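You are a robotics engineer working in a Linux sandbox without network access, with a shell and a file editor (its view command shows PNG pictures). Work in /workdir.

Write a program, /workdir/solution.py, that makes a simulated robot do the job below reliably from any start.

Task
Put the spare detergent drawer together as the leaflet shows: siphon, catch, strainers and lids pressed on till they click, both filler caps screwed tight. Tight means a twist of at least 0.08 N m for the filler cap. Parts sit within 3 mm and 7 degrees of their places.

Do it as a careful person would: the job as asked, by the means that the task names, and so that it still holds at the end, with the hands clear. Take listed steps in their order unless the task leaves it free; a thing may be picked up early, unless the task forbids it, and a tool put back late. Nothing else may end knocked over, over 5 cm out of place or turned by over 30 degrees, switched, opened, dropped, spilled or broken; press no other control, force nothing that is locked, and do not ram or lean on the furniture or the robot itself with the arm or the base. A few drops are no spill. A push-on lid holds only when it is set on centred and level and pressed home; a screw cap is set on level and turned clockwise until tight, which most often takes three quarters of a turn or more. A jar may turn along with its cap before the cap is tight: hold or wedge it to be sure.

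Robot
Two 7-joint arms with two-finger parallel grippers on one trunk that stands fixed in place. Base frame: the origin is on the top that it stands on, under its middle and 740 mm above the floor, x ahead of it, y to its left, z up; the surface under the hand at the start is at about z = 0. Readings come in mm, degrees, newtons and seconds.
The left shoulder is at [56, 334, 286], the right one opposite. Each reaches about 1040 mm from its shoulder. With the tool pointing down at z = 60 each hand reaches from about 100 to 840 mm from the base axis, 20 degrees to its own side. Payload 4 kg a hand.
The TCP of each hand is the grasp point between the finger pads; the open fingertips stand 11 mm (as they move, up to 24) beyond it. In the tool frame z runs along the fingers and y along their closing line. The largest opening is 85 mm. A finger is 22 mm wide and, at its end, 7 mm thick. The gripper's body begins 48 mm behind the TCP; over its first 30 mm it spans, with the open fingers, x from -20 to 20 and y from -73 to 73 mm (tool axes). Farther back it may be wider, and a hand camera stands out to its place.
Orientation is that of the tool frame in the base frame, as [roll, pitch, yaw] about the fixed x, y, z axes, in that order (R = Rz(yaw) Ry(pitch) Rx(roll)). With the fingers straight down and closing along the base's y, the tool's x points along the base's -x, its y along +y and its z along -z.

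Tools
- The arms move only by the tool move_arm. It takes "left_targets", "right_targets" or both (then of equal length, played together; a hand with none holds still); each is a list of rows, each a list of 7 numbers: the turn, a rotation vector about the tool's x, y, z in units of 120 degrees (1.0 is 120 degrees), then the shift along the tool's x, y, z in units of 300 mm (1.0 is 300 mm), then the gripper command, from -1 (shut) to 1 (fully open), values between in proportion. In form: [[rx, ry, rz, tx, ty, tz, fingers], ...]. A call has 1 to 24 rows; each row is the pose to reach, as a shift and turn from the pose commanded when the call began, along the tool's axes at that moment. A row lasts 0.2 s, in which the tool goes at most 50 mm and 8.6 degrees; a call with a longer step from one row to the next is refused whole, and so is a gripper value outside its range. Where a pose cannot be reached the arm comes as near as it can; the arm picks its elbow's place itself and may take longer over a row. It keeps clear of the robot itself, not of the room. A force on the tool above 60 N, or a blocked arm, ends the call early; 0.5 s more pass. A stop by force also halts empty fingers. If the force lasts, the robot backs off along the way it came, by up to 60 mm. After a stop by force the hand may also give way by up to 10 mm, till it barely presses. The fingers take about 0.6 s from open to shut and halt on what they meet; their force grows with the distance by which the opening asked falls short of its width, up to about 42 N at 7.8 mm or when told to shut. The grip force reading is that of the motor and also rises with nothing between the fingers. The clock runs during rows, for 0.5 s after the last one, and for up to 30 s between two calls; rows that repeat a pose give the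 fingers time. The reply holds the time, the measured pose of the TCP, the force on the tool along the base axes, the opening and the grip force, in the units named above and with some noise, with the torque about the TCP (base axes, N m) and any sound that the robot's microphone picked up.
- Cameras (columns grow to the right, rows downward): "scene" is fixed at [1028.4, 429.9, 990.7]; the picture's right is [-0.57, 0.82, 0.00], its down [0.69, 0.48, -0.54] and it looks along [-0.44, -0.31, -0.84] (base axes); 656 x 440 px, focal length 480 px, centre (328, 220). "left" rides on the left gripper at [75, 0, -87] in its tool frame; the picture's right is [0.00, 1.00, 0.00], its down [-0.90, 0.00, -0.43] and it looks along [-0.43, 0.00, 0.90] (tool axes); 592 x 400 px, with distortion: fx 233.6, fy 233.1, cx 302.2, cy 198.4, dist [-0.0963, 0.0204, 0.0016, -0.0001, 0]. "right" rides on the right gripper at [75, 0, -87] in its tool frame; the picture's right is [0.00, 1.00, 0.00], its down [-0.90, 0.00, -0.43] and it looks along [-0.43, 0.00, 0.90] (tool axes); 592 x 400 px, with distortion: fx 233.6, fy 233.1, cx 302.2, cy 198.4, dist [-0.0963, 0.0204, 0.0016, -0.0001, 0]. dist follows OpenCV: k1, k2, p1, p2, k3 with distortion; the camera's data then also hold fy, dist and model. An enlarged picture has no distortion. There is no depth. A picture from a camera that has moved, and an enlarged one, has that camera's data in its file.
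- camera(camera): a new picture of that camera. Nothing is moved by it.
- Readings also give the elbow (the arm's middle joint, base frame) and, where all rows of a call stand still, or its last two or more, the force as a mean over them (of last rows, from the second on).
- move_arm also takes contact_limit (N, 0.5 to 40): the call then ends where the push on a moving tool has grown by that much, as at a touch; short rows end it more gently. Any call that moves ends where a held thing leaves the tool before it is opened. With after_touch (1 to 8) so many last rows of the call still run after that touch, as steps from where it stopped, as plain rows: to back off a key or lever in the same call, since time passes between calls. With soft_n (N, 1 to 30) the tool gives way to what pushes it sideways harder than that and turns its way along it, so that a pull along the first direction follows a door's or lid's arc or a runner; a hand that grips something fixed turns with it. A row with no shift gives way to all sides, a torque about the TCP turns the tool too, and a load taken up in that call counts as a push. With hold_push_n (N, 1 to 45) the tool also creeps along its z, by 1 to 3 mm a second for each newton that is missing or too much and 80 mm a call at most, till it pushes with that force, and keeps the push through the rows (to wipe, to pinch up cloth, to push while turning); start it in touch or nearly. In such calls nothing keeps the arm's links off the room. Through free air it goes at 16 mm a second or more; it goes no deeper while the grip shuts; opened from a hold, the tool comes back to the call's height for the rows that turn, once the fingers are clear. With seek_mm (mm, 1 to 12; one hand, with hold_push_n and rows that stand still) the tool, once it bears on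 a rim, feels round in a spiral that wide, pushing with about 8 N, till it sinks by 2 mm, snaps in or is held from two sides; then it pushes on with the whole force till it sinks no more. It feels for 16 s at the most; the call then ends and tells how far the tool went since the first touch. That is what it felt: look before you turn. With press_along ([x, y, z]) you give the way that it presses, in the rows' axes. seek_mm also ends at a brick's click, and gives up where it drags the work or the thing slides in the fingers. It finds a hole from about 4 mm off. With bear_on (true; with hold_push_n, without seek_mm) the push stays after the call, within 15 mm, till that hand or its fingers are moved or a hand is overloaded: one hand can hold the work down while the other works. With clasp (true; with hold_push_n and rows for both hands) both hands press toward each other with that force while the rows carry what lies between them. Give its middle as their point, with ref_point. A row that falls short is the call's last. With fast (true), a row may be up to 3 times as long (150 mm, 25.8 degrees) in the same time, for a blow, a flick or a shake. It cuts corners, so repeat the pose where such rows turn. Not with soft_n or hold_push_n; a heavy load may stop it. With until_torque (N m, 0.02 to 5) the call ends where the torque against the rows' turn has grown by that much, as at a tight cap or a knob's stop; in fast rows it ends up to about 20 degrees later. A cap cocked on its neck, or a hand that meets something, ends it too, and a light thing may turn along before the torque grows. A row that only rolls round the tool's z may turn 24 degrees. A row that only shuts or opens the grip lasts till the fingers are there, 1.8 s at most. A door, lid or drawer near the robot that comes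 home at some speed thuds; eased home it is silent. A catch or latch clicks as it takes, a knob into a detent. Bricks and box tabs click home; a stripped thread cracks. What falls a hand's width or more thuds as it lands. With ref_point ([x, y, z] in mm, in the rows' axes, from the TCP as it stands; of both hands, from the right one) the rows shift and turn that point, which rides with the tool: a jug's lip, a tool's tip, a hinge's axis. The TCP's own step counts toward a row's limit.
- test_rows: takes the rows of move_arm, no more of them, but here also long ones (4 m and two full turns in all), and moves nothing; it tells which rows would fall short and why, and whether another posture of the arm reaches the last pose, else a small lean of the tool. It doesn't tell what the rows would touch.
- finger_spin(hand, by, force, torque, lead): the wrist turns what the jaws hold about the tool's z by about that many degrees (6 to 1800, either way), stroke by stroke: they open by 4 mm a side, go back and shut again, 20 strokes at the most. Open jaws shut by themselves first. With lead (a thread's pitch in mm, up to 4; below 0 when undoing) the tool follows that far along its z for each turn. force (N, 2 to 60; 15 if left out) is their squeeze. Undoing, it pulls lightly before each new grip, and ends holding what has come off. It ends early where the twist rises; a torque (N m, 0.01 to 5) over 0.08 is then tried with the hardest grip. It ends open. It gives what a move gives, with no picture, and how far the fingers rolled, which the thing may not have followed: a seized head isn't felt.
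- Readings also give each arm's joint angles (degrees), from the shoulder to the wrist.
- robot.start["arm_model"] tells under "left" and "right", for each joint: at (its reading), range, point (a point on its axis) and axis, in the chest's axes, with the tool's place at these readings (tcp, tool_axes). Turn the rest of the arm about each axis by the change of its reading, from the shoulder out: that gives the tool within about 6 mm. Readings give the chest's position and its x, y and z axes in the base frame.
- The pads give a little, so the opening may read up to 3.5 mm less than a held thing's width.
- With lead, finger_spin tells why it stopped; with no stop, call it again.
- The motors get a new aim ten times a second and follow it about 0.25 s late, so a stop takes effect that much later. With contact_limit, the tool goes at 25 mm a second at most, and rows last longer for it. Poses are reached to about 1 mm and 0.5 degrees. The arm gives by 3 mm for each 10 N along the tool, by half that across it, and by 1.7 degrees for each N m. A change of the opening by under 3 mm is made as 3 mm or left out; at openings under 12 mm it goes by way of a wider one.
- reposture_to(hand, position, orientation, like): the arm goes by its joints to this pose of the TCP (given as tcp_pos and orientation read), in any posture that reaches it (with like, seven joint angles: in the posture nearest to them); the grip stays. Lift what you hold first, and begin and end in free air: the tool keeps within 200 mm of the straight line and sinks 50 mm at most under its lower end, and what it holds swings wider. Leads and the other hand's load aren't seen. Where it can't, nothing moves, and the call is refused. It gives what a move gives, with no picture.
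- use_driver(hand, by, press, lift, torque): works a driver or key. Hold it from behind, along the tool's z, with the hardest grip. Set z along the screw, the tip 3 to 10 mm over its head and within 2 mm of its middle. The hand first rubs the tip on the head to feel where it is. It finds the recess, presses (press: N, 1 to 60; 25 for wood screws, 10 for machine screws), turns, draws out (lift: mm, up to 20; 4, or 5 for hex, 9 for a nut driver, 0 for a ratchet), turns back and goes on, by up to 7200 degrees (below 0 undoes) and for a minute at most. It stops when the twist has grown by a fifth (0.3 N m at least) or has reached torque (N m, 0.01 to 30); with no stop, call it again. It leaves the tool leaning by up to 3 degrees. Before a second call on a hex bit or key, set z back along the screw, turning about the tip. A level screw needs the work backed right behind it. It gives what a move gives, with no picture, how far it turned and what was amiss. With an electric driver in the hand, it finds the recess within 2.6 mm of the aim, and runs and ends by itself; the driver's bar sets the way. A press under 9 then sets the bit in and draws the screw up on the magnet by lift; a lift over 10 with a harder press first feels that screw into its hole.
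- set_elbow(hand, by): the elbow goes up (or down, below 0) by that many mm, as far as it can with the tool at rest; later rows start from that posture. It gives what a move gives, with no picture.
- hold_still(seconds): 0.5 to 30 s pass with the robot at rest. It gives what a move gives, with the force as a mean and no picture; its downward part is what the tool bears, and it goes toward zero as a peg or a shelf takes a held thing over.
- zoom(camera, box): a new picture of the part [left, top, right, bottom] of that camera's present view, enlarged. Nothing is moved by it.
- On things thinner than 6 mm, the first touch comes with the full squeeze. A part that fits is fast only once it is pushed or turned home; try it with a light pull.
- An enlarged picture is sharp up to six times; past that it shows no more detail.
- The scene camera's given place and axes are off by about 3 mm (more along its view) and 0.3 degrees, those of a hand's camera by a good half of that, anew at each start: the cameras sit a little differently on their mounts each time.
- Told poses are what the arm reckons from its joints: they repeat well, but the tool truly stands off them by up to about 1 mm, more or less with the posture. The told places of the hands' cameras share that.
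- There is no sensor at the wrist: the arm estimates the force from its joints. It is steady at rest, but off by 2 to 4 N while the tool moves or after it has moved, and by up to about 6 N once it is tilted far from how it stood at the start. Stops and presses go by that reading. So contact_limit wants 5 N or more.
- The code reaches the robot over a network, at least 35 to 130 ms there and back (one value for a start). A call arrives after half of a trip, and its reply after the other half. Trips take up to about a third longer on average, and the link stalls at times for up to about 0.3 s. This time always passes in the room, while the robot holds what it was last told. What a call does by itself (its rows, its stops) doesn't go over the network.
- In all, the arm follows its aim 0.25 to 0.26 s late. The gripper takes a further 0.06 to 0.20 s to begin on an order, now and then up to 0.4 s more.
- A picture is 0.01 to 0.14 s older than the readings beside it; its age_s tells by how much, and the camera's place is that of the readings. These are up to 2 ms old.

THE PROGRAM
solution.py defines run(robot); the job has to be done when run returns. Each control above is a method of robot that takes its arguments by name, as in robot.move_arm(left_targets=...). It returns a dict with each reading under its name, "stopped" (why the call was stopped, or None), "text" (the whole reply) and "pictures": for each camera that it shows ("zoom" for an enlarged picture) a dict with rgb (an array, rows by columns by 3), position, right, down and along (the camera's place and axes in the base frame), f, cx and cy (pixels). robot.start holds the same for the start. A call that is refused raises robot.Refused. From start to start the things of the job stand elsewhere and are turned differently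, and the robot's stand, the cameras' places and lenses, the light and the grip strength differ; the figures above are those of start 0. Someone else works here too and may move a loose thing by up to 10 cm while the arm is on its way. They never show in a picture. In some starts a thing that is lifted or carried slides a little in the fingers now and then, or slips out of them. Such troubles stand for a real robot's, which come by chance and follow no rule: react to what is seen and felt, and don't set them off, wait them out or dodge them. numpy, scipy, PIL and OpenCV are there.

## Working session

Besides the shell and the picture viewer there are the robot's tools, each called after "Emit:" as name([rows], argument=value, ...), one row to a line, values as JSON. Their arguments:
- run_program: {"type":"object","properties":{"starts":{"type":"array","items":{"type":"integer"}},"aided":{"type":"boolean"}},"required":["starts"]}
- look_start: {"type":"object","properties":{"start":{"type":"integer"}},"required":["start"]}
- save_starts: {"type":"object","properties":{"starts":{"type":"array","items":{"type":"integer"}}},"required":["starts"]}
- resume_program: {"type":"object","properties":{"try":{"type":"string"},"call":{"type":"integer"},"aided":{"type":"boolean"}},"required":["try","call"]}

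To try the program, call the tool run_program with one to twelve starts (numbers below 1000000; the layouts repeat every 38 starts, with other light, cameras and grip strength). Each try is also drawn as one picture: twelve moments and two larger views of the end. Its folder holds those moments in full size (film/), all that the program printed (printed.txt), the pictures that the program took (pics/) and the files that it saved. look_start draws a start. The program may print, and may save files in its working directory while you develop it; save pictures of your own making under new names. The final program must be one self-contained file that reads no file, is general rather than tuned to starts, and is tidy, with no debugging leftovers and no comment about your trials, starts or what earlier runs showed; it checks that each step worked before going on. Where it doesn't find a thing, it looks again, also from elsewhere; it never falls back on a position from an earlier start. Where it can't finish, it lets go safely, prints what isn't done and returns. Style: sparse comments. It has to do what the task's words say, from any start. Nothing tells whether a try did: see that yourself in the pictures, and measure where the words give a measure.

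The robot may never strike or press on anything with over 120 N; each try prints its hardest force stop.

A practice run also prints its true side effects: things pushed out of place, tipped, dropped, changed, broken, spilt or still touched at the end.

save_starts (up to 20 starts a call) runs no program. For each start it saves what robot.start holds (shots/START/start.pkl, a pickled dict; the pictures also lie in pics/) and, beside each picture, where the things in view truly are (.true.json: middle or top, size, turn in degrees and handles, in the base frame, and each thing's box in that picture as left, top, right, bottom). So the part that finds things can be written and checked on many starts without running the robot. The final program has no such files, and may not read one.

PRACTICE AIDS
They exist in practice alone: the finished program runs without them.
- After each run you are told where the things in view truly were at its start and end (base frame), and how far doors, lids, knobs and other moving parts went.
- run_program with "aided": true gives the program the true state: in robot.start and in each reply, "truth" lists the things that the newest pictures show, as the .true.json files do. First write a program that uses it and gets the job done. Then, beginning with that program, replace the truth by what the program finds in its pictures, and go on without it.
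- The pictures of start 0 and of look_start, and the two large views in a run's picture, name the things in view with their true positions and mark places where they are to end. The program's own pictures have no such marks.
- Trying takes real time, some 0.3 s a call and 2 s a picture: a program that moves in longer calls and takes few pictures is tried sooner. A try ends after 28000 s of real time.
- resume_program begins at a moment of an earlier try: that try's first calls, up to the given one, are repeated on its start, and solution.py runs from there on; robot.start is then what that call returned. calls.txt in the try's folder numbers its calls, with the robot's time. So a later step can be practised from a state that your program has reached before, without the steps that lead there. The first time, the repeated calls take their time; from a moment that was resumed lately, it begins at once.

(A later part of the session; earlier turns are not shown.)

View /workdir/start0/pics/000_scene.png

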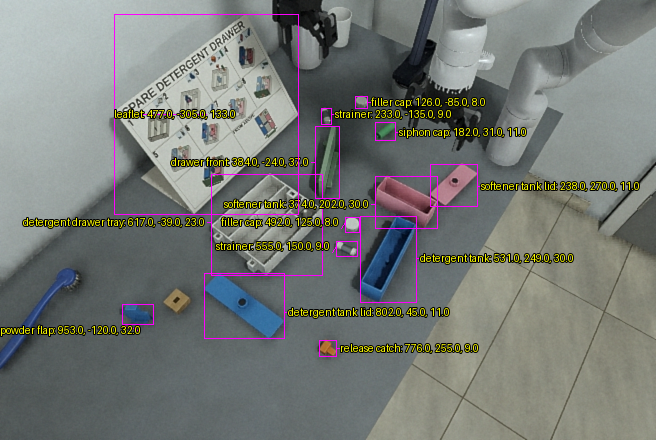

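```bash
cd /workdir && python3 -c "
from lay import things
for t in things(22): print({k:v for k,v in t.items() if k not in ('box',)})
import pickle
d=pickle.load(open('shots/22/start.pkl','rb'))
print(d.keys()); print(d['arm_model']['left']); print({k:v for k,v in d['pictures']['left'].items() if k!='rgb'})
"; python3 mont.py v/a.png 2 1.2 shots/22/pics/000_scene.png shots/22/pics/000_left.png shots/22/pics/000_right.png shots/5/pics/000_scene.png
```

```text
{'name': 'detergent drawer tray', 'centre': [325.0, 0.0, 23.0], 'size': [170.0, 216.0, 45.0], 'yaw': -90.0, 'tilt': 0, 'foot_top_z': [0.0, 45.0]}
{'name': 'powder flap', 'centre': [567.0, 311.0, 32.0], 'size': [54.0, 22.0, 64.0], 'yaw': -133.0, 'tilt': 0, 'foot_top_z': [0.0, 64.0]}
{'name': 'drawer front', 'centre': [430.0, -283.0, 37.0], 'size': [180.0, 40.0, 74.0], 'yaw': 69.0, 'tilt': 0, 'foot_top_z': [0.0, 74.0]}
{'name': 'detergent tank', 'centre': [340.0, 144.0, 30.0], 'size': [50.0, 192.0, 60.0], 'yaw': -93.0, 'tilt': 0, 'foot_top_z': [0.0, 60.0]}
{'name': 'softener tank', 'centre': [370.0, -137.0, 30.0], 'size': [50.0, 140.0, 60.0], 'yaw': 100.0, 'tilt': 0, 'foot_top_z': [0.0, 60.0]}
{'name': 'siphon cap', 'centre': [240.0, -363.0, 11.0], 'size': [22.0, 22.0, 60.0], 'yaw': 154.0, 'tilt': 90, 'foot_top_z': [0.0, 22.0]}
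{'name': 'release catch', 'centre': [266.0, 350.0, 9.0], 'size': [26.0, 18.0, 32.0], 'yaw': 96.0, 'tilt': 90, 'foot_top_z': [0.0, 18.0]}
{'name': 'strainer', 'centre': [481.0, 51.0, 9.0], 'size': [18.0, 18.0, 48.0], 'yaw': 169.0, 'tilt': 90, 'foot_top_z': [0.0, 18.0]}
{'name': 'detergent tank lid', 'centre': [252.0, 229.0, 11.0], 'size': [50.0, 192.0, 22.0], 'yaw': 92.0, 'tilt': 0, 'foot_top_z': [0.0, 23.0]}
{'name': 'filler cap', 'centre': [407.0, 264.0, 8.0], 'size': [34.0, 34.0, 16.0], 'yaw': 31.0, 'tilt': 0, 'foot_top_z': [0.0, 16.0]}
{'name': 'strainer', 'centre': [495.0, -122.0, 9.0], 'size': [18.0, 18.0, 48.0], 'yaw': -53.0, 'tilt': 90, 'foot_top_z': [0.0, 18.0]}
{'name': 'softener tank lid', 'centre': [202.0, -255.0, 11.0], 'size': [50.0, 140.0, 22.0], 'yaw': -75.0, 'tilt': 0, 'foot_top_z': [0.0, 23.0]}
{'name': 'filler cap', 'centre': [226.0, -451.0, 8.0], 'size': [34.0, 34.0, 16.0], 'yaw': -166.0, 'tilt': 0, 'foot_top_z': [0.0, 16.0]}
{'name': 'catch block', 'centre': [428.0, 330.0, 9.0], 'size': [40.0, 40.0, 18.0], 'yaw': -90.0, 'tilt': 0, 'foot_top_z': [0.0, 18.0]}
{'name': 'leaflet', 'centre': [636.0, -38.0, 133.0], 'size': [420.0, 193.0, 265.0], 'yaw': -91.0, 'tilt': 0, 'foot_top_z': [0.0, 265.0]}
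{'name': 'dish brush', 'centre': [648.0, 530.0, 20.0], 'size': [250.0, 50.0, 39.0], 'yaw': -82.0, 'tilt': 0, 'foot_top_z': [0.0, 39.0], 'handles': [[638.0, 594.0, 13.0]]}
dict_keys(['stopped', 'text', 'time', 'left_tcp_pos', 'left_orientation', 'left_force', 'left_moment', 'left_opening', 'left_finger_force', 'left_joint angles', 'left_elbow', 'right_tcp_pos', 'right_orientation', 'right_force', 'right_moment', 'right_opening', 'right_finger_force', 'right_joint angles', 'right_elbow', 'chest position', 'chest axes', 'pictures', 'arm_model'])
{'at': [134.66, -50.77, 80.84, 98.32, 49.86, 91.71, 123.26], 'range': [[-175.0, 175.0], [-126.0, 126.0], [-175.0, 175.0], [2.0, 145.0], [-175.0, 175.0], [-117.0, 117.0], [-175.0, 175.0]], 'point': [[60.0, 330.0, -128.3], [63.8, 326.2, 0.0], [182.9, 437.7, 133.1], [294.0, 551.4, 271.0], [404.2, 374.8, 282.2], [461.9, 286.0, 285.5], [461.7, 285.8, 118.0]], 'axis': [[0.0, 0.0, -1.0], [0.7112, -0.703, 0.0], [0.5446, 0.551, 0.6324], [0.5521, 0.3321, -0.7648], [0.546, -0.8372, 0.0305], [0.8376, 0.5462, -0.0011], [-0.0006, -0.0011, -1.0]], 'slides': [False, False, False, False, False, False, False], 'tcp': [461.6, 285.6, -24.0], 'tool_axes': [[-1.0, 0.0027, 0.0006], [0.0027, 1.0, -0.0011], [-0.0006, -0.0011, -1.0]]}
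{'position': array([386. , 285.2, 348.8]), 'right': array([1.9e-03, 1.0e+00, 7.0e-04]), 'down': array([ 0.9028, -0.002 ,  0.43  ]), 'along': array([ 4.300e-01, -2.000e-04, -9.029e-01]), 'f': 233.6, 'cx': 302.2, 'cy': 198.4, 'fy': 233.1, 'dist': array([-0.0963,  0.0204,  0.0016, -0.0001,  0.    ]), 'model': 'radial', 'age_s': 0.05}
```

View /workdir/v/a.png

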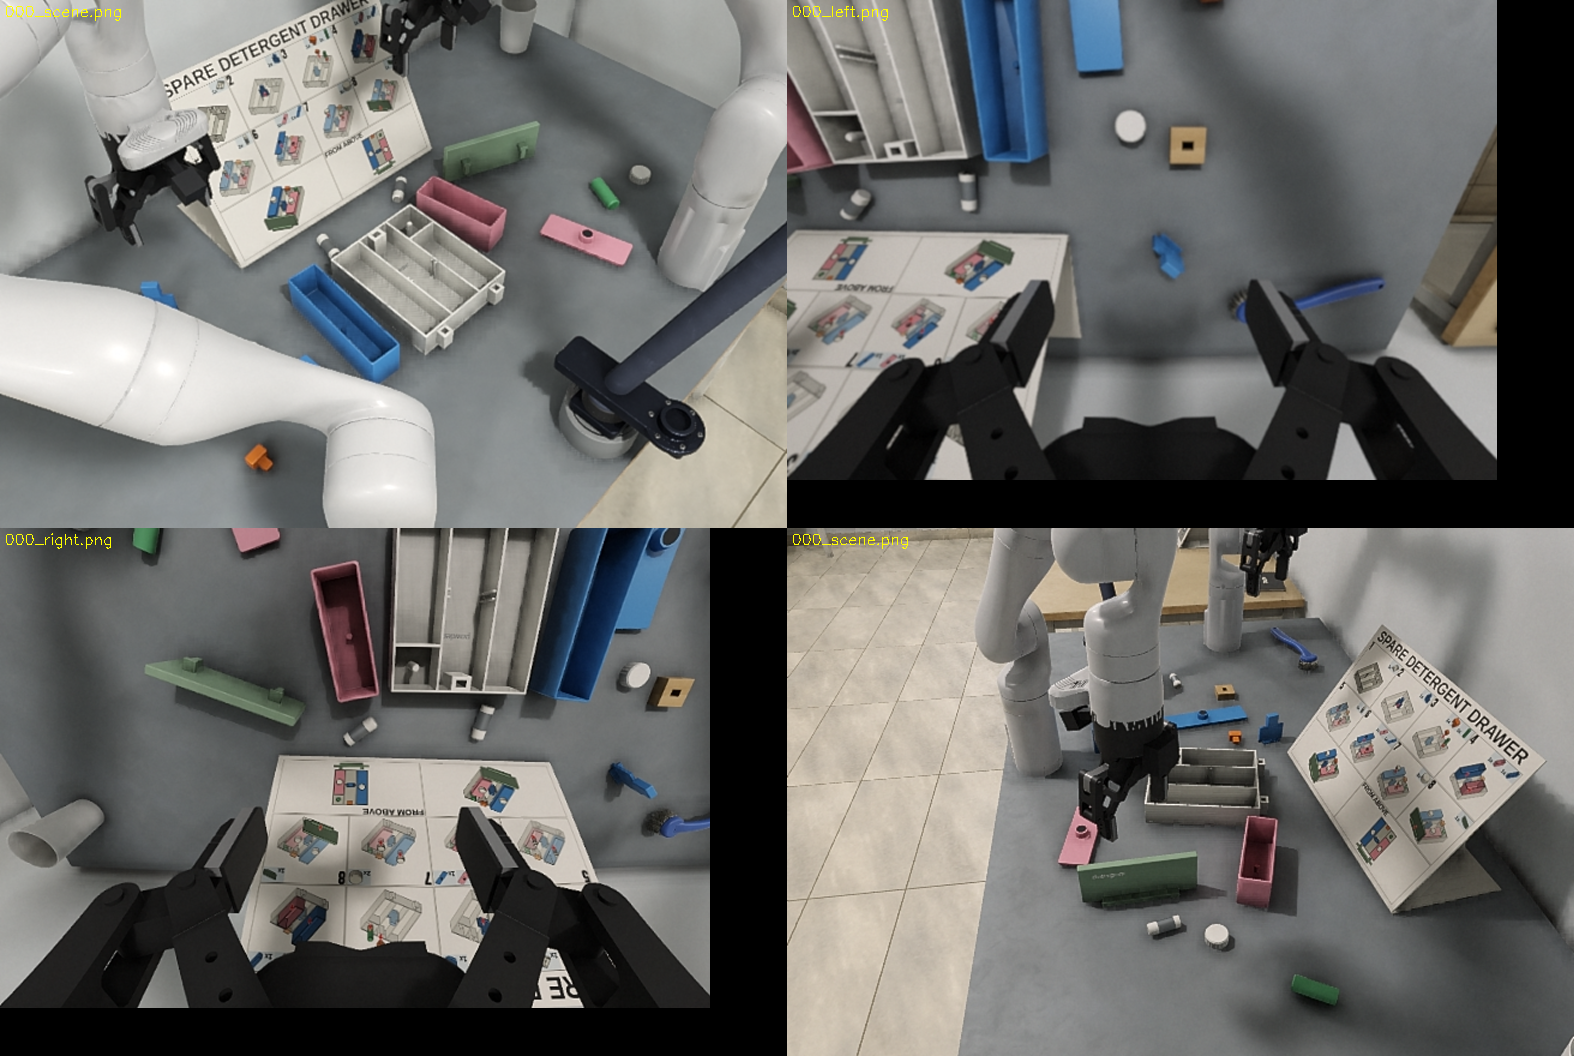

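```bash
cd /workdir && for f in t1.py t2.py t3.py t4.py t5.py; do echo "== $f"; cut -c1-330 $f | head -40; done
```

```text
== t1.py
from ortho import *
import pickle
from scipy.spatial.transform import Rotation as Rot
from mont import mont
LOG=pickle.load(open('runs/006_start22/log.pkl','rb'))
import glob
zs=[l for l in LOG if l[0]=='zoom']; fs=sorted(glob.glob('runs/006_start22/pics/*zoom.png'))
M=dict(zip([int(f.split('/')[-1][:3]) for f in fs],zs))
def rect(n,ax,off=0,s=3.2):
    d=load(f'runs/006_start22/pics/{n:03d}_zoom.png'); st=M[n][3]
    R=Rot.from_euler('xyz',st['left_orientation'],degrees=True).as_matrix(); p=np.array(st['left_tcp_pos'])
    a,z=np.meshgrid(np.arange(-100,110,1/s),np.arange(30,-175,-1/s))
    P=np.zeros(a.shape+(3,)); P[...,ax]=a; P[...,1-ax]=off; P[...,2]=z
    uv=proj(d,P@R.T+p).astype(np.float32)-.5
    im=cv2.remap(d['rgb'][:,:,::-1].copy(),uv[...,0],uv[...,1],cv2.INTER_CUBIC)
    im=(255*(im/255)**.5).astype(np.uint8); g=im.copy()
    for v in range(-100,110,10):
        cv2.line(g,(int((v+100)*s),0),(int((v+100)*s),2000),(0,255,255) if v%50==0 else (255,200,0),1)
    for v in range(30,-175,-10):
        cv2.line(g,(0,int((30-v)*s)),(2000,int((30-v)*s)),(0,255,255) if v%50==0 else (255,200,0),1)
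    print(n,st['left_opening'])
    return cv2.addWeighted(im,.7,g,.3,0)
mont([rect(39,0),rect(43,1),rect(58,1)],3,'v/a.png')
== t2.py
from meas import *
def tray(W=169.6,L=198.8,t=2.4,H=45,fl=3,dv=28.75,cr=46,cw=23.8,cd=17,cy=88.5,ch=45,hw=12.8,hd=9,px=56,py=72,pd=10,ph=35,pc=1.2,rg=5,rt=2.4,rx=23.5,rh=41,ry=-10,sx=55,sw=18,sd=17,sh=35,shw=9.2,shd=9.2,sy=8):
    a,b=W/2,L/2
    S=[block(W,L,(0,fl))]
    for s in(1,-1):
        S+=[block((s*a,s*(a-t)),L,(0,H)),block(W,(s*b,s*(b-t)),(0,H)),block((s*(dv-t/2),s*(dv+t/2)),L-1,(1,H))]
        for u in(1,-1): S.append(block((s*rx,s*dv),(ry+u*rg/2,ry+u*(rg/2+rt)),(1,rh)))
        S.append(block((s*sx-sw/2,s*sx+sw/2),(-b-sd,-b+1),(0,sh)))
    S+=[block((dv,a-1),(cr-t/2,cr+t/2),(1,H)),block(cw,(cy-cd/2,b-1),(1,ch)),lathe([(pd,1),(pd,ph-pc),(pd-2*pc,ph)],(px,py))]
    M=[(oblong(hw,hd,ch,(0,cy)),Z)]+[(oblong(shw,shd,sh,(s*sx,-b-sy)),Z) for s in(1,-1)]
    return Shape(S,M)
import inspect
par={k:v.default for k,v in inspect.signature(tray).parameters.items()}
fs=sorted(int(f[-12:-9]) for f in glob.glob('runs/006_start22/pics/*zoom.png'))[:24]
G=[V(6,fs[4*i:4*i+4]) for i in range(6)]+[V(4,range(4,10))]
T0=pose(turn(Z,-90),(332,-1,0))
t0=time.time()
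par,Ts,sh=measure(tray,par,[k for k in par if k not in('H',)],[T0]*7,G,its=7,reach=3)
par,Ts,sh=measure(tray,par,[k for k in par if k not in('H',)],Ts,G,its=4,reach=1.2)
print(time.time()-t0)
for T in Ts: print(T[:3,3],Rotation.from_matrix(T[:3,:3]).as_euler('xyz',degrees=True))
mont([draw(G[i][j],[(sh,Ts[i])],1.1) for i in (2,5) for j in (1,2,3)],3,'v/a.png')
== t3.py
from meas import *
import inspect
def D(f): return {k:v.default for k,v in inspect.signature(f).parameters.items()}
ims=[]
def go(f,free,T0,G,prior=None,show=None,reach=2.5,sc=1):
    par,Ts,sh=measure(f,D(f),free,T0 if isinstance(T0,list) else [T0]*len(G),G,prior=prior,reach=reach,its=8)
    print('   ',[ (T[:3,3].round(1).tolist()) for T in Ts][:3], Rotation.from_matrix(Ts[0][:3,:3]).as_euler('xyz',degrees=True))
    for i in (show or range(len(G))): ims.append(draw(G[i][-1],[(sh,Ts[i])],sc))
def tool(run,h):
    d=glob.glob(f'runs/{run:03d}_*')[0]; LOG=pickle.load(open(d+'/log.pkl','rb'))
    zs=[l for l in LOG if l[0]=='zoom']; fs=sorted(glob.glob(d+'/pics/*zoom.png'))
    return {int(f[-12:-9]):pose(Rotation.from_euler('xyz',l[3][h+'_orientation'],degrees=True).as_matrix(),l[3][h+'_tcp_pos']) for f,l in zip(fs,zs)}
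DOWN=np.diag([-1.,1,-1])
P=spread((2,2,1.5),(0.5,0.5,1))
def catch(hh=16,r=2.5,pw=12,pt=8,c=1.3,cz=2,l=16):
    return Shape([block(26,18,(0,hh),r),Solid(np.vstack([oblong(pw,pt,1),oblong(pw,pt,cz-l),oblong(pw-2*c,pt,-l)]))],step=1.5)
go(catch,'hh r pw pt c cz l'.split(),pose(turn(Z,96)@turn(X,90),(266,350,9)),[V(5,[n]) for n in(11,13,15)]+[V(7,[36])],P,[1,3])
def front(t=12,bw=16,bd=12,b0=40,b1=48,pw=8,pd=8,py=8,p0=20,hw=120,hd=16,h0=8,h1=20,r=1.5,x=55,c=1,cz=1.5):
    S=[block(180,(-t,0),(0,74),r),block(hw,(-t-hd,-t+3),(h0,h1),r)]
    for s in(1,-1): S+=[block((s*x-bw/2,s*x+bw/2),(-2,bd),(b0,b1),.8),Solid(np.vstack([oblong(pw,pd,b0+2,(s*x,py)),oblong(pw,pd,p0+cz,(s*x,py)),oblong(pw-2*c,pd,p0,(s*x,py))]))]
    return Shape(S)
TF=pose(turn(Z,69),(425,-281,0)); H=inverse(pose(turn(Z,69)@DOWN,[431,-283,75]))@TF; TT=tool(7,'right')
ns=(69,71,73,76,78)
go(front,'t bw bd b0 b1 pw pd py p0 hw hd h0 h1 r x c'.split(),[TF]*3+[TT[n]@H for n in ns],[V(5,[n]) for n in(39,41,44)]+[V(7,[n]) for n in ns],spread(2,1),show=[2,4,5,6],reach=4)
def rr(x,y,r,z):
    a=np.radians([0,30,60,90]); q=np.c_[x/2-r+r*np.cos(a),y/2-r+r*np.sin(a),np.full(4,z)]
    return np.vstack([q*s for s in((1,1,1),(-1,1,1),(1,-1,1),(-1,-1,1))])
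def lid(L=192,p=5,t=4,pw=43,g=3.5,c=1.3,cz=2,nd=24,nh=22.5,dd=18,r=1):
    return Shape([block(50,L,(p,p+t),r),Solid(np.vstack([oblong(pw,L-2*g,p+1),oblong(pw,L-2*g,cz),oblong(pw-2*c,L-2*g,0)])),lathe([(nd,p+1),(nd,nh-1),(nd-2,nh)])],[(circle(dd,nh),Z)])
TL=pose(turn(Z,92),(252,229,0)); H=inverse(pose(turn(Z,2)@DOWN,[252,229,36]))@TL; TT=tool(9,'right')
go(lid,'p t pw g c cz nd nh dd r'.split(),[TL]*2+[TT[n]@H for n in(13,16,20)],[V(5,[22]),V(5,[24])]+[V(9,[n,n+1]) for n in(13,16,20)],spread(2,1),show=[1,2,3,4])
def tank(L=192,t=3,r=1.2,pd=8,ph=18,c=1,W=50):
    S=[block(W-2,L-2,(0,3)),lathe([(pd,2),(pd,ph-c),(pd-2*c,ph)])]
    for s in(1,-1): S+=[block((s*W/2,s*(W/2-t)),L-2,(0,60),r),block(W-2,(s*L/2,s*(L/2-t)),(0,60),r)]
    return Shape(S)
go(lambda t=3,r=1.2,pd=8,ph=18,c=1:tank(140,t,r,pd,ph,c),'t r pd ph c'.split(),pose(turn(Z,100),(370,-137,0)),[V(5,[46]),V(5,[48,49]),V(4,[4])],P,show=[1,2])
mont(ims,4,'v/a.png',.82)
== t4.py
from meas import *
for s in (0,22,5):
  d=pickle.load(open(f'shots/{s}/start.pkl','rb'))
  for h in('left','right'):
    m=d['arm_model'][h]; P=np.array(m['point']);A=unit(np.array(m['axis'])); T=pose(np.array(m['tool_axes']).T,m['tcp'])
    for j in range(7):
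        R=turn(A[j],-m['at'][j]); 
        A[j+1:]=A[j+1:]@R.T; P[j+1:]=(P[j+1:]-P[j])@R.T+P[j]; T=pose(R@T[:3,:3],R@(T[:3,3]-P[j])+P[j])
    if s!=5 or 1: print(h,P.round(1).tolist(),A.round(3).tolist(),T[:3].round(3).tolist())
LOG=pickle.load(open('runs/007_start22/log.pkl','rb'))
d=pickle.load(open(f'shots/22/start.pkl','rb'))
for h in('left','right'):
    m=d['arm_model'][h]; E=[]
    for l in LOG:
        st=l[3]; q=np.array(st[h+'_joint angles'])-m['at']; T=pose(np.array(m['tool_axes']).T,m['tcp'])
        for j in range(6,-1,-1):
            R=turn(unit(np.array(m['axis'][j])),q[j]); T=pose(R@T[:3,:3],R@(T[:3,3]-m['point'][j])+m['point'][j])
        E.append(T[:3,3]+st['chest position']-st[h+'_tcp_pos'])
    print(np.mean(E,0),np.std(E,0))
for l in LOG[14:20]: print(l[0],l[3]['time'],l[3]['left_joint angles'],l[3]['left_tcp_pos'],[k for k in l[2] if k not in LOG[0][2]], l[2]['text'][-200:] if l is LOG[16] else '')
== t5.py
from meas import *
from ortho import tri,back
from lay import things
S=lambda i:load(f'shots/{i}/pics/000_scene.png')
print(tri([(S(3),418,242),(S(7),394,280),(S(1),226,272)]),tri([(S(3),487,81),(S(7),482,147)]),tri([(S(3),497,30),(S(7),499,75)]),tri([(S(3),483,38),(S(7),477,78)]))
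ims=[]
for i in (0,3,7,5,17,32,36,13):
    v=View(S(i)); s=.3
    x,y=np.meshgrid(np.arange(1300,-400,-1/s),np.arange(1100,-1100,-1/s),indexing='ij')
    uv=v.project(np.stack([x,y,0*x],-1))[0].astype(np.float32)
    im=cv2.remap(v.rgb.astype(np.uint8)[:,:,::-1].copy(),uv[...,0],uv[...,1],1)
    for k in range(-1000,1300,200):
        cv2.line(im,(int((1100-k)*s),0),(int((1100-k)*s),999),(0,255,255) if k==0 else (200,160,0),1); cv2.line(im,(0,int((1300-k)*s)),(999,int((1300-k)*s)),(0,255,255) if k==0 else (200,160,0),1)
    ims.append(im)
mont(ims[:6],3,'v/a.png',1,[0,3,7,5,17,32])
for i in range(38):
    T={t['name']:t for t in things(i)}; L=T['leaflet']; R=turn(Z,L['yaw']+90)
    f=lambda n:(R.T@(np.array(T[n]['centre'])-L['centre']))[:2].round().astype(int).tolist() if n in T else None
    if i%3==0 or 'plastic cup' in T: print(i,L['centre'][:2],L['yaw'],'tray',f('detergent drawer tray'),'cup',f('plastic cup'),'brush',f('dish brush'),'block',f('catch block'))
```

```bash
cd /workdir && ls runs/00[3-9]*/pics | tr '\n' ' ' | cut -c1-2500; ls pics v
```

```text
runs/003_start0/pics: 000_left.json 000_left.png 000_right.json 000_right.png 000_scene.json 000_scene.png 001_zoom.json 001_zoom.png 002_zoom.json 002_zoom.png 003_zoom.json 003_zoom.png 004_zoom.json 004_zoom.png 005_zoom.json 005_zoom.png 006_zoom.json 006_zoom.png 007_zoom.json 007_zoom.png 008_zoom.json 008_zoom.png 009_zoom.json 009_zoom.png 010_zoom.json 010_zoom.png 011_zoom.json 011_zoom.png 012_zoom.json 012_zoom.png  runs/004_start22/pics: 000_left.json 000_left.png 000_right.json 000_right.png 000_scene.json 000_scene.png 004_zoom.json 004_zoom.png 005_zoom.json 005_zoom.png 006_zoom.json 006_zoom.png 007_zoom.json 007_zoom.png 008_zoom.json 008_zoom.png 009_zoom.json 009_zoom.png 010_right.json 010_right.png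  runs/005_start22/pics: 000_left.json 000_left.png 000_right.json 000_right.png 000_scene.json 000_scene.png 003_zoom.json 003_zoom.png 006_zoom.json 006_zoom.png 008_zoom.json 008_zoom.png 011_zoom.json 011_zoom.png 013_zoom.json 013_zoom.png 015_zoom.json 015_zoom.png 017_zoom.json 017_zoom.png 020_zoom.json 020_zoom.png 022_zoom.json 022_zoom.png 024_zoom.json 024_zoom.png 027_zoom.json 027_zoom.png 029_zoom.json 029_zoom.png 030_zoom.json 030_zoom.png 032_zoom.json 032_zoom.png 035_zoom.json 035_zoom.png 039_zoom.json 039_zoom.png 041_zoom.json 041_zoom.png 044_zoom.json 044_zoom.png 046_zoom.json 046_zoom.png 048_zoom.json 048_zoom.png 049_zoom.json 049_zoom.png 052_zoom.json 052_zoom.png 054_zoom.json 054_zoom.png 056_zoom.json 056_zoom.png 059_zoom.json 059_zoom.png  runs/006_start22/pics: 000_left.json 000_left.png 000_right.json 000_right.png 000_scene.json 000_scene.png 003_zoom.json 003_zoom.png 004_zoom.json 004_zoom.png 005_zoom.json 005_zoom.png 006_zoom.json 006_zoom.png 009_zoom.json 009_zoom.png 010_zoom.json 010_zoom.png 011_zoom.json 011_zoom.png 012_zoom.json 012_zoom.png 014_zoom.json 014_zoom.png 015_zoom.json 015_zoom.png 016_zoom.json 016_zoom.png 017_zoom.json 017_zoom.png 020_zoom.json 020_zoom.png 021_zoom.json 021_zoom.png 022_zoom.json 022_zoom.png 023_zoom.json 023_zoom.png 025_zoom.json 025_zoom.png 026_zoom.json 026_zoom.png 027_zoom.json 027_zoom.png 028_zoom.json 028_zoom.png 031_zoom.json 031_zoom.png 032_zoom.json 032_zoom.png 033_zoom.json 033_zoom.png 034_zoom.json 034_zoom.png 039_zoom.json 039_zoom.png 040_zoom.json 040_zoom.png 043_zoom.json 043_zoom.png 044_zoom.json 044_zoom.png 048_zoom.json 048_zoom.png 049_zoom.json 049_zoom.png 052_zoom.json 052_zoom.png 053_zoom.json 053_zoom.png 056_zoom.jso
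pics:

v:
a.png
b.png
```

```bash
cd /workdir && python3 mont.py v/a.png 4 0.6 runs/003_start0/pics/0{01,02,03,04,05,06,07,08,09,10,11,12}_zoom.png
```

```text
(no output)
```

View /workdir/v/a.png

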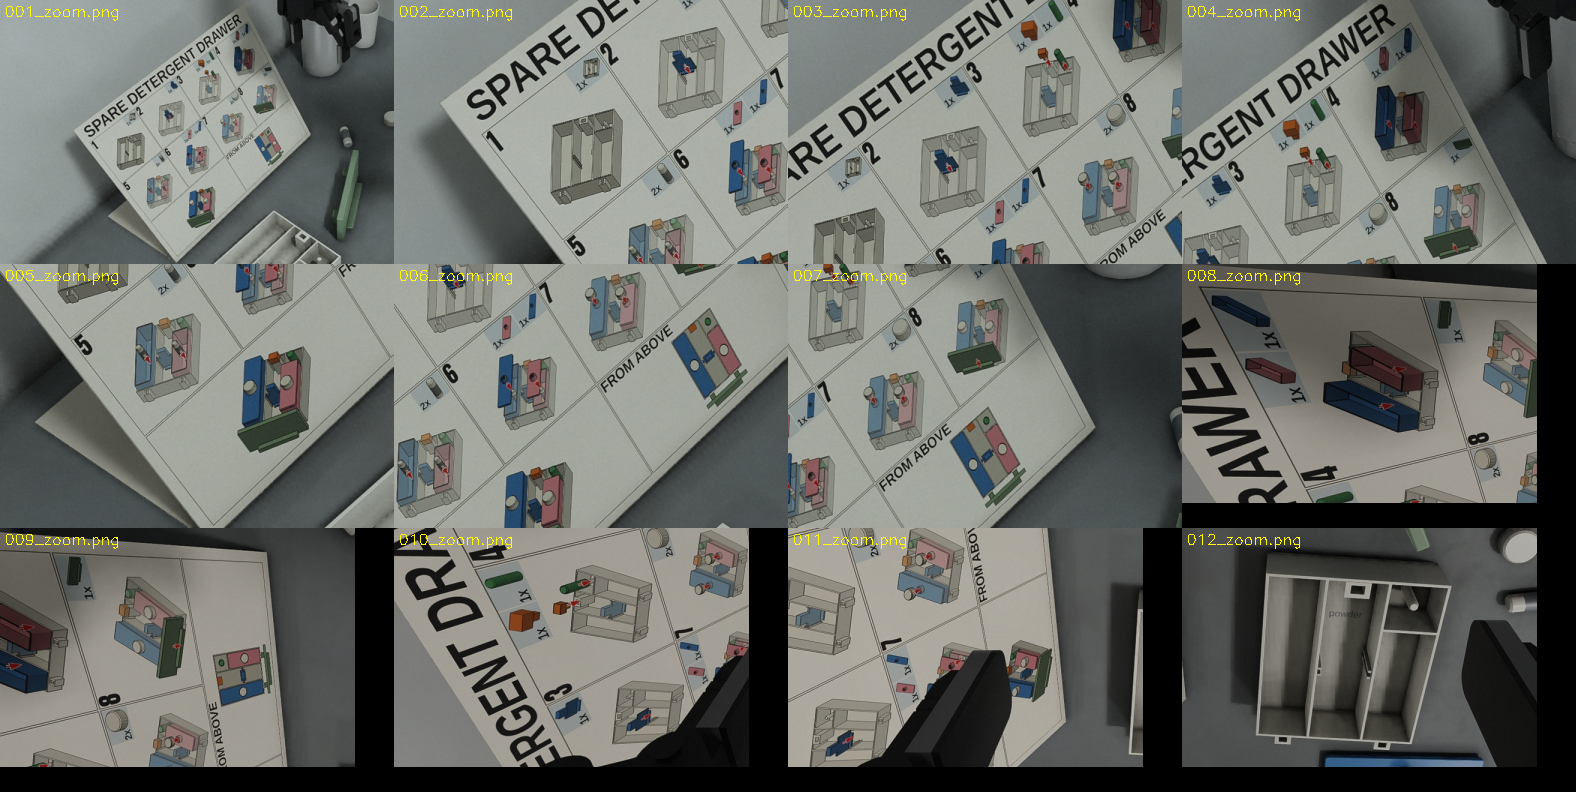

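```bash
cd /workdir && cat > src/b_parts.py <<'EOF'


# ---------------------------------------------------------------- the things (mm)

def peg(x, y, top, tip, at=(0, 0)):
    return Solid(np.vstack([oblong(x, y, top, at), oblong(x, y, tip + 2, at), oblong(x - 2.4, y, tip, at)]))


def tray_shape():
    solids = [block(170, 200, (0, 3)), block((29, 83), (44.5, 47.5), (1, 45)), block(24, (80, 99), (1, 45)),
              lathe([(10, 1), (10, 36.5), (7, 38)], (56.25, 72.25))]
    marks = [(oblong(12.8, 8.8, 45, (0, 89)), Z)]
    for s in (1, -1):
        solids += [block((85 * s, 82 * s), 200, (0, 45)), block(170, (100 * s, 97 * s), (0, 45)),
                   block((27.5 * s, 30.5 * s), 198, (1, 45)), block((46 * s, 64 * s), (-116, -99), (0, 40)),
                   block((23.6 * s, 29 * s), (-15.4, -12.6), (1, 43)), block((23.6 * s, 29 * s), (-7.4, -4.6), (1, 43))]
        marks.append((oblong(9.1, 9.1, 40, (55 * s, -108.1)), Z))
    return Shape(solids, marks)


def tank_shape(length):
    solids = [block(48, length - 2, (0, 3)), lathe([(8, 2), (8, 15.5), (6, 16.5)])]
    for s in (1, -1):
        solids += [block((25 * s, 22 * s), length - 2, (0, 60), 1.2),
                   block(48, (s * length / 2, s * (length / 2 - 3)), (0, 60), 1.2)]
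    return Shape(solids)


def lid_shape(length):
    plug = np.vstack([oblong(43, length - 7, 6), oblong(43, length - 7, 2), oblong(39, length - 7, 0)])
    return Shape([block(50, length, (5, 9.6), 1), Solid(plug), lathe([(24, 6), (24, 21.3), (22, 22.3)])],
                 [(circle(18, 22.3), Z)])


def front_shape():
    solids = [block(180, (-12, 0), (0, 74), 2), block(112, (-26, -9), (0, 12), 2)]
    for x in (55, -55):
        solids += [block((x - 8, x + 8), (-2, 14), (39, 46), 0.8), peg(8, 8, 41, 18.3, (x, 9.3))]
    return Shape(solids)


def leaflet_shape():
    rim = [(-96.5, 0), (-96.5, 2), (38, 265), (40, 264)], [(-96.5, 0), (96.5, 0), (-14, 160)]
    return Shape([Solid([(x, y, z) for x in (-half, half) for y, z in side]) for side, half in zip(rim, (210, 205))], step=8)


def fingertip(opening):
    return np.sqrt(57.5 ** 2 - (opening / 2 - 5.7) ** 2) - 33
EOF
python3 - <<'EOF'
import pickle,numpy as np
np.set_printoptions(precision=0,suppress=True,linewidth=200)
Q=[];P=[]
for i in range(38):
    d=pickle.load(open(f'shots/{i}/start.pkl','rb'))
    Q.append(d['left_joint angles']+d['right_joint angles']); P.append(d['left_tcp_pos']+d['right_tcp_pos'])
for i,(q,p) in enumerate(zip(Q,P)):
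    if i%2==0: print(i,np.array(q),np.array(p))
Q=np.array(Q); print((Q[:,[1,8]]<0).sum(0),(Q[:,[5,12]]<0).sum(0))
EOF
python3 - <<'EOF'
import sys; sys.path.insert(0,'/workdir')
from mont import mont
import os; os.chdir('/workdir')
mont([f'shots/{i}/pics/000_scene.png' for i in (1,2,3,7,9,12,13,17,24,30,32,36)],4,'v/a.png',.6,[1,2,3,7,9,12,13,17,24,30,32,36])
EOF
```

```text
0 [-44.  30. -90.  98.  30.  83. 130.  22.  11. -20.  87.   4.  82. 138.] [395. 236. 309. 364. -94. 348.]
2 [-40.  28. -70.  91.  27.  80. 147.   4.  22. -35.  85.  12.  77. 140.] [ 460.  288.  299.  442. -124.  300.]
4 [  41.   49.    4.   31.   -3.  100.  141.  -30.   24.   14.   86.   -6.   70. -136.] [ 538.  -76.  306.  423. -622.  254.]
6 [ -6.  13. -34.  88.   7.  81. 151. -32.  34. -75.  83.  33.  87. 138.] [ 419.  189.  338.  483. -251.  317.]
8 [136. -51.  82.  98.  51.  91. 122.  20.   9. -19.  88.   3.  83. 140.] [ 466.  279.  254.  360. -108.  354.]
10 [  -4.   14.   32.   86.   -8.   82. -144.   53.   27.    0.   65.   -0.   88.  128.] [421. 524. 338. 369.  72. 340.]
12 [   9.   10.   30.   99.   -5.   73. -158.   53.   29.    2.   80.   -1.   72.  130.] [416. 433. 296. 371.  63. 246.]
14 [ -9.  21. -26.  93.  10.  68. 160. -18.  30. -55.  80.  25.  82. 143.] [ 479.  256.  251.  501. -211.  302.]
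16 [  18.   36.  -24.   59.   14.   87.  142.   34.   30.   61.   86.  -27.   79. -151.] [ 540.   61.  302.  517. -362.  275.]
18 [ 14.  36. -30.  60.  17.  88. 140. 114. -38.  76.  97.  37.  93. 140.] [ 538.   74.  308.  413. -354.  332.]
20 [  41.   29.   66.   94.  -27.   75. -150.   20.   10.  -20.   88.    4.   83.  140.] [ 491.  344.  256.  362. -104.  351.]
22 [135. -51.  81.  98.  50.  92. 123.   2.  23. -39.  85.  14.  78. 138.] [ 462.  286.  262.  443. -121.  300.]
24 [-19.  29. -53.  83.  23.  79. 145.  -8.  18. -45.  83.  12.  85. 144.] [ 497.  221.  291.  430. -163.  350.]
26 [  -4.   20.   33.   93.  -11.   70. -140.   46.   22.   -0.   88.    0.   70.  134.] [438. 530. 263. 376.  -3. 256.]
28 [  46.   20.   -0.   74.    0.   86.  134.   26.   18.   60.   98.  -17.   73. -142.] [ 377.   -2.  351.  430. -457.  282.]
30 [-16.  29. -46.  89.  21.  72. 147.   2.  18. -34.  80.  10.  85. 144.] [ 496.  224.  252.  437. -140.  349.]
32 [  30.   42.  -13.   48.    9.   90.  140.  -19.   19.   26.   79.   -8.   84. -135.] [ 543.  -12.  293.  416. -596.  342.]
34 [ -23.   26.   23.   73.  -10.   82. -135.   52.   23.    6.   71.   -2.   86.  133.] [456. 626. 307. 374.  32. 340.]
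36 [   9.   12.   33.   92.   -7.   77. -154.   51.   27.    0.   80.   -0.   73.  130.] [433. 450. 318. 373.  50. 259.]
[3 3] [0 0]
```

View /workdir/v/a.png

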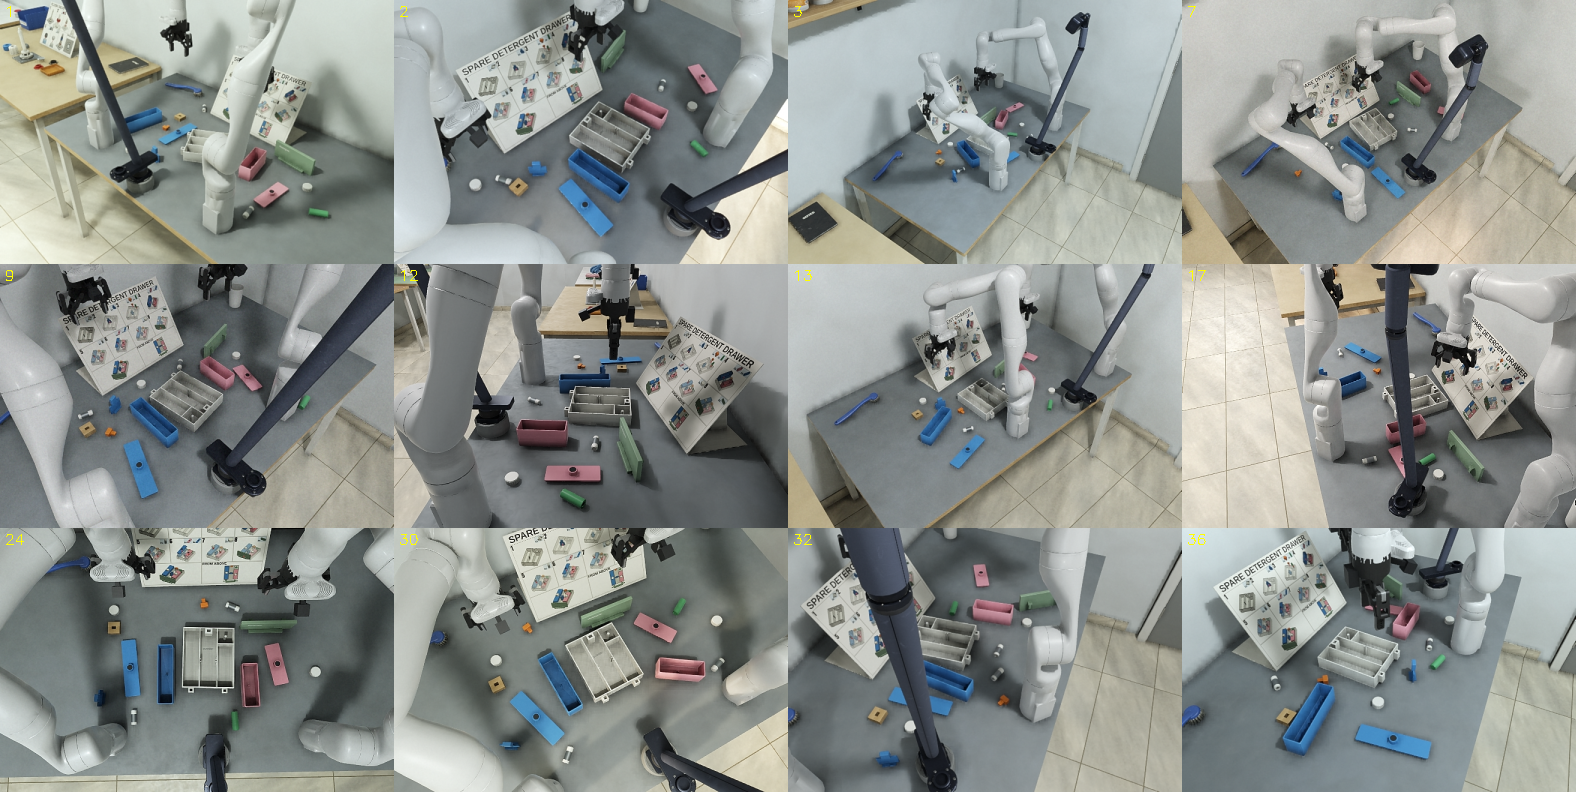

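```bash
cd /workdir && python3 - <<'EOF'
import re
s=open('src/a_geometry.py').read()
s=s.replace('''    def __init__(self, points, radius=0.0):
        self.points, self.radius = np.asarray(points, float), radius
''','''    def __init__(self, points, radius=0.0, axes=np.eye(3)):
        self.points, self.radius = np.asarray(points, float), radius
''')
s=s.replace('''        self.low, self.high = self.points.min(0) - radius, self.points.max(0) + radius

    def distance''','''        along = self.points @ axes
        self.box = pose(axes, axes @ (along.min(0) + along.max(0)) / 2), np.ptp(along, axis=0) / 2 + radius

    def distance''')
s=s.replace('''        self.low = np.min([s.low for s in solids], 0)
        self.high = np.max([s.high for s in solids], 0)
''','''        self.low = np.min([s.points.min(0) - s.radius for s in solids], 0)
        self.high = np.max([s.points.max(0) + s.radius for s in solids], 0)
''')
s=s.replace('''        self.boxes = np.array([np.r_[s.low + s.high, s.high - s.low] / 2 for s in solids])
''','''        self.boxes = Boxes(*zip(*(s.box for s in solids)))
''')
s=s.replace('''class Solid:
''','''class Boxes:
    """Oriented boxes, each swollen by a margin; the poses may carry one leading batch axis."""

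    def __init__(self, poses, half, margin=0.0):
        self.poses, self.half = np.array(poses, float), np.array(half, float)
        self.margin = np.broadcast_to(margin, len(self.half))

    def at(self, T, margin=0.0):
        return Boxes(T[..., None, :, :] @ self.poses, self.half, self.margin + margin)

    def __add__(self, other):
        return Boxes(np.concatenate([self.poses, other.poses], -3), np.r_[self.half, other.half],
                     np.r_[self.margin, other.margin])

    def beyond(self, normals):
        """How far each member of the batch reaches along each normal."""
        poses = self.poses.reshape(-1, len(self.half), 4, 4)
        reach = (np.abs(normals @ poses[..., :3, :3]) * self.half[:, None]).sum(-1)
        return (poses[..., :3, 3] @ normals.T + reach + self.margin[:, None]).max(1)

    def gap(self, fixed, enough=20.0):
        """The least gap to some fixed boxes for each member of the batch, by separating axes."""
        poses = self.poses.reshape(-1, len(self.half), 4, 4)
        least = np.full(len(poses), enough)
        bulk = np.linalg.norm(self.half, axis=1) + self.margin + enough
        for back, half, margin in zip(inverse(fixed.poses), fixed.half, fixed.margin):
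            t = poses[..., :3, 3] @ back[:3, :3].T + back[:3, 3]
            n, a = np.nonzero((np.maximum(np.abs(t) - half, 0) ** 2).sum(-1) < (bulk + margin) ** 2)
            if not len(n):
                continue
            t, mine = t[n, a, :, None], self.half[a, :, None]
            edges = np.swapaxes(back[:3, :3] @ poses[n, a, :3, :3], 1, 2)
            axes = np.concatenate([np.broadcast_to(np.eye(3), edges.shape), edges, unit(np.swapaxes(t, 1, 2))]
                                  + [unit(np.cross(edges, axis) + 1e-6) for axis in np.eye(3)], 1)
            apart = (np.abs(axes @ t) - np.abs(axes @ np.swapaxes(edges, 1, 2)) @ mine)[..., 0] - np.abs(axes) @ half
            np.minimum.at(least, n, apart.max(1) - self.margin[a] - margin)
        return least


def balls(centres, radius):
    poses = np.tile(np.eye(4), np.shape(centres)[:-1] + (1, 1))
    poses[..., :3, 3] = centres
    return Boxes(poses, np.zeros((poses.shape[-3], 3)), radius)


class Solid:
''')
open('src/a_geometry.py','w').write(s)
EOF
cat > t6.py <<'EOF'
from meas import *
from lay import things
import inspect
def D(f): return {k:v.default for k,v in inspect.signature(f).parameters.items()}
def leaf(w=210,f=-96.5,top=38,H=265,b=96.5,h=150,w2=205):
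    y=f+(top-f)*h/H
    return Shape([Solid([(x,y_,z) for x in(-w,w) for y_,z in [(f+1,0),(f,1),(top,H),(top+1,H-1)]]),Solid([(x,y_,z) for x in(-w2,w2) for y_,z in [(f+2,0),(b,0),(y+2,h)]])],step=6)
G=[];Ts=[];ims=[]
for i in (0,5,12,17,36,22,9,2):
    t=[t for t in things(i) if t['name']=='leaflet'][0]
    G.append([View(load(f'shots/{i}/pics/000_scene.png'))]); Ts.append(pose(turn(Z,t['yaw']),t['centre'][:2]+[0]))
sh=leaf()
for g,T in zip(G,Ts):
    F=fit(sh,T,g,spread((5,5,1),(0,0,1))); print(F.score,(F.T-T)[:3,3]); ims.append(draw(g[0],[(sh,F.T)],1))
mont(ims[:6],3,'v/a.png',.8)
for i in range(38):
    for t in things(i):
        if t['name'] in('dish brush','plastic cup') and i%6==0: print(i,t['name'],t['centre'],t['size'],t['yaw'],t.get('handles'))
# nearest part to brush/cup
for n in('dish brush','plastic cup'):
  m=[]
  for i in range(38):
    T=things(i)
    for b in T:
        if b['name']==n:
            R=turn(Z,b['yaw']); m.append((round(min(np.linalg.norm(np.maximum(abs(R.T@(np.array(t['centre'])-b['centre']))[:2]-np.array(b['size'][:2])/2,0)) for t in T if t['name'] not in('dish brush','plastic cup','leaflet','catch block'))),i))
  print(n,sorted(m)[:12],len(m))
EOF
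python3 t6.py
```

```text
0.8083135319807212 [ 0.81 -0.81  0.11]
0.6732230946720357 [5.98 1.47 0.63]
0.6591112752414165 [ 8.68 -8.08 -0.12]
0.6277234934039846 [ 4.57 -7.96  0.08]
0.6893893380695023 [ 3.15 -1.57  0.61]
0.6518141599955928 [-5.36 -4.06  0.34]
0.7516923360895996 [ 2.37  3.95 -0.58]
0.708864247590875 [1.97 3.14 0.15]
6 dish brush [598.0, 380.0, 20.0] [250.0, 50.0, 39.0] -82.0 [[588.0, 444.0, 13.0]]
12 dish brush [648.0, 630.0, 20.0] [250.0, 50.0, 39.0] -82.0 [[638.0, 694.0, 13.0]]
18 dish brush [648.0, 330.0, 20.0] [250.0, 50.0, 39.0] -82.0 [[638.0, 394.0, 13.0]]
24 dish brush [648.0, 530.0, 20.0] [250.0, 50.0, 39.0] -82.0 [[638.0, 594.0, 13.0]]
30 dish brush [648.0, 530.0, 20.0] [250.0, 50.0, 39.0] -82.0 [[638.0, 594.0, 13.0]]
dish brush [(105, 2), (106, 29), (112, 14), (114, 8), (118, 1), (118, 22), (133, 35), (142, 6), (142, 10), (150, 16), (158, 19), (161, 20)] 31
plastic cup [(347, 4)] 1
```

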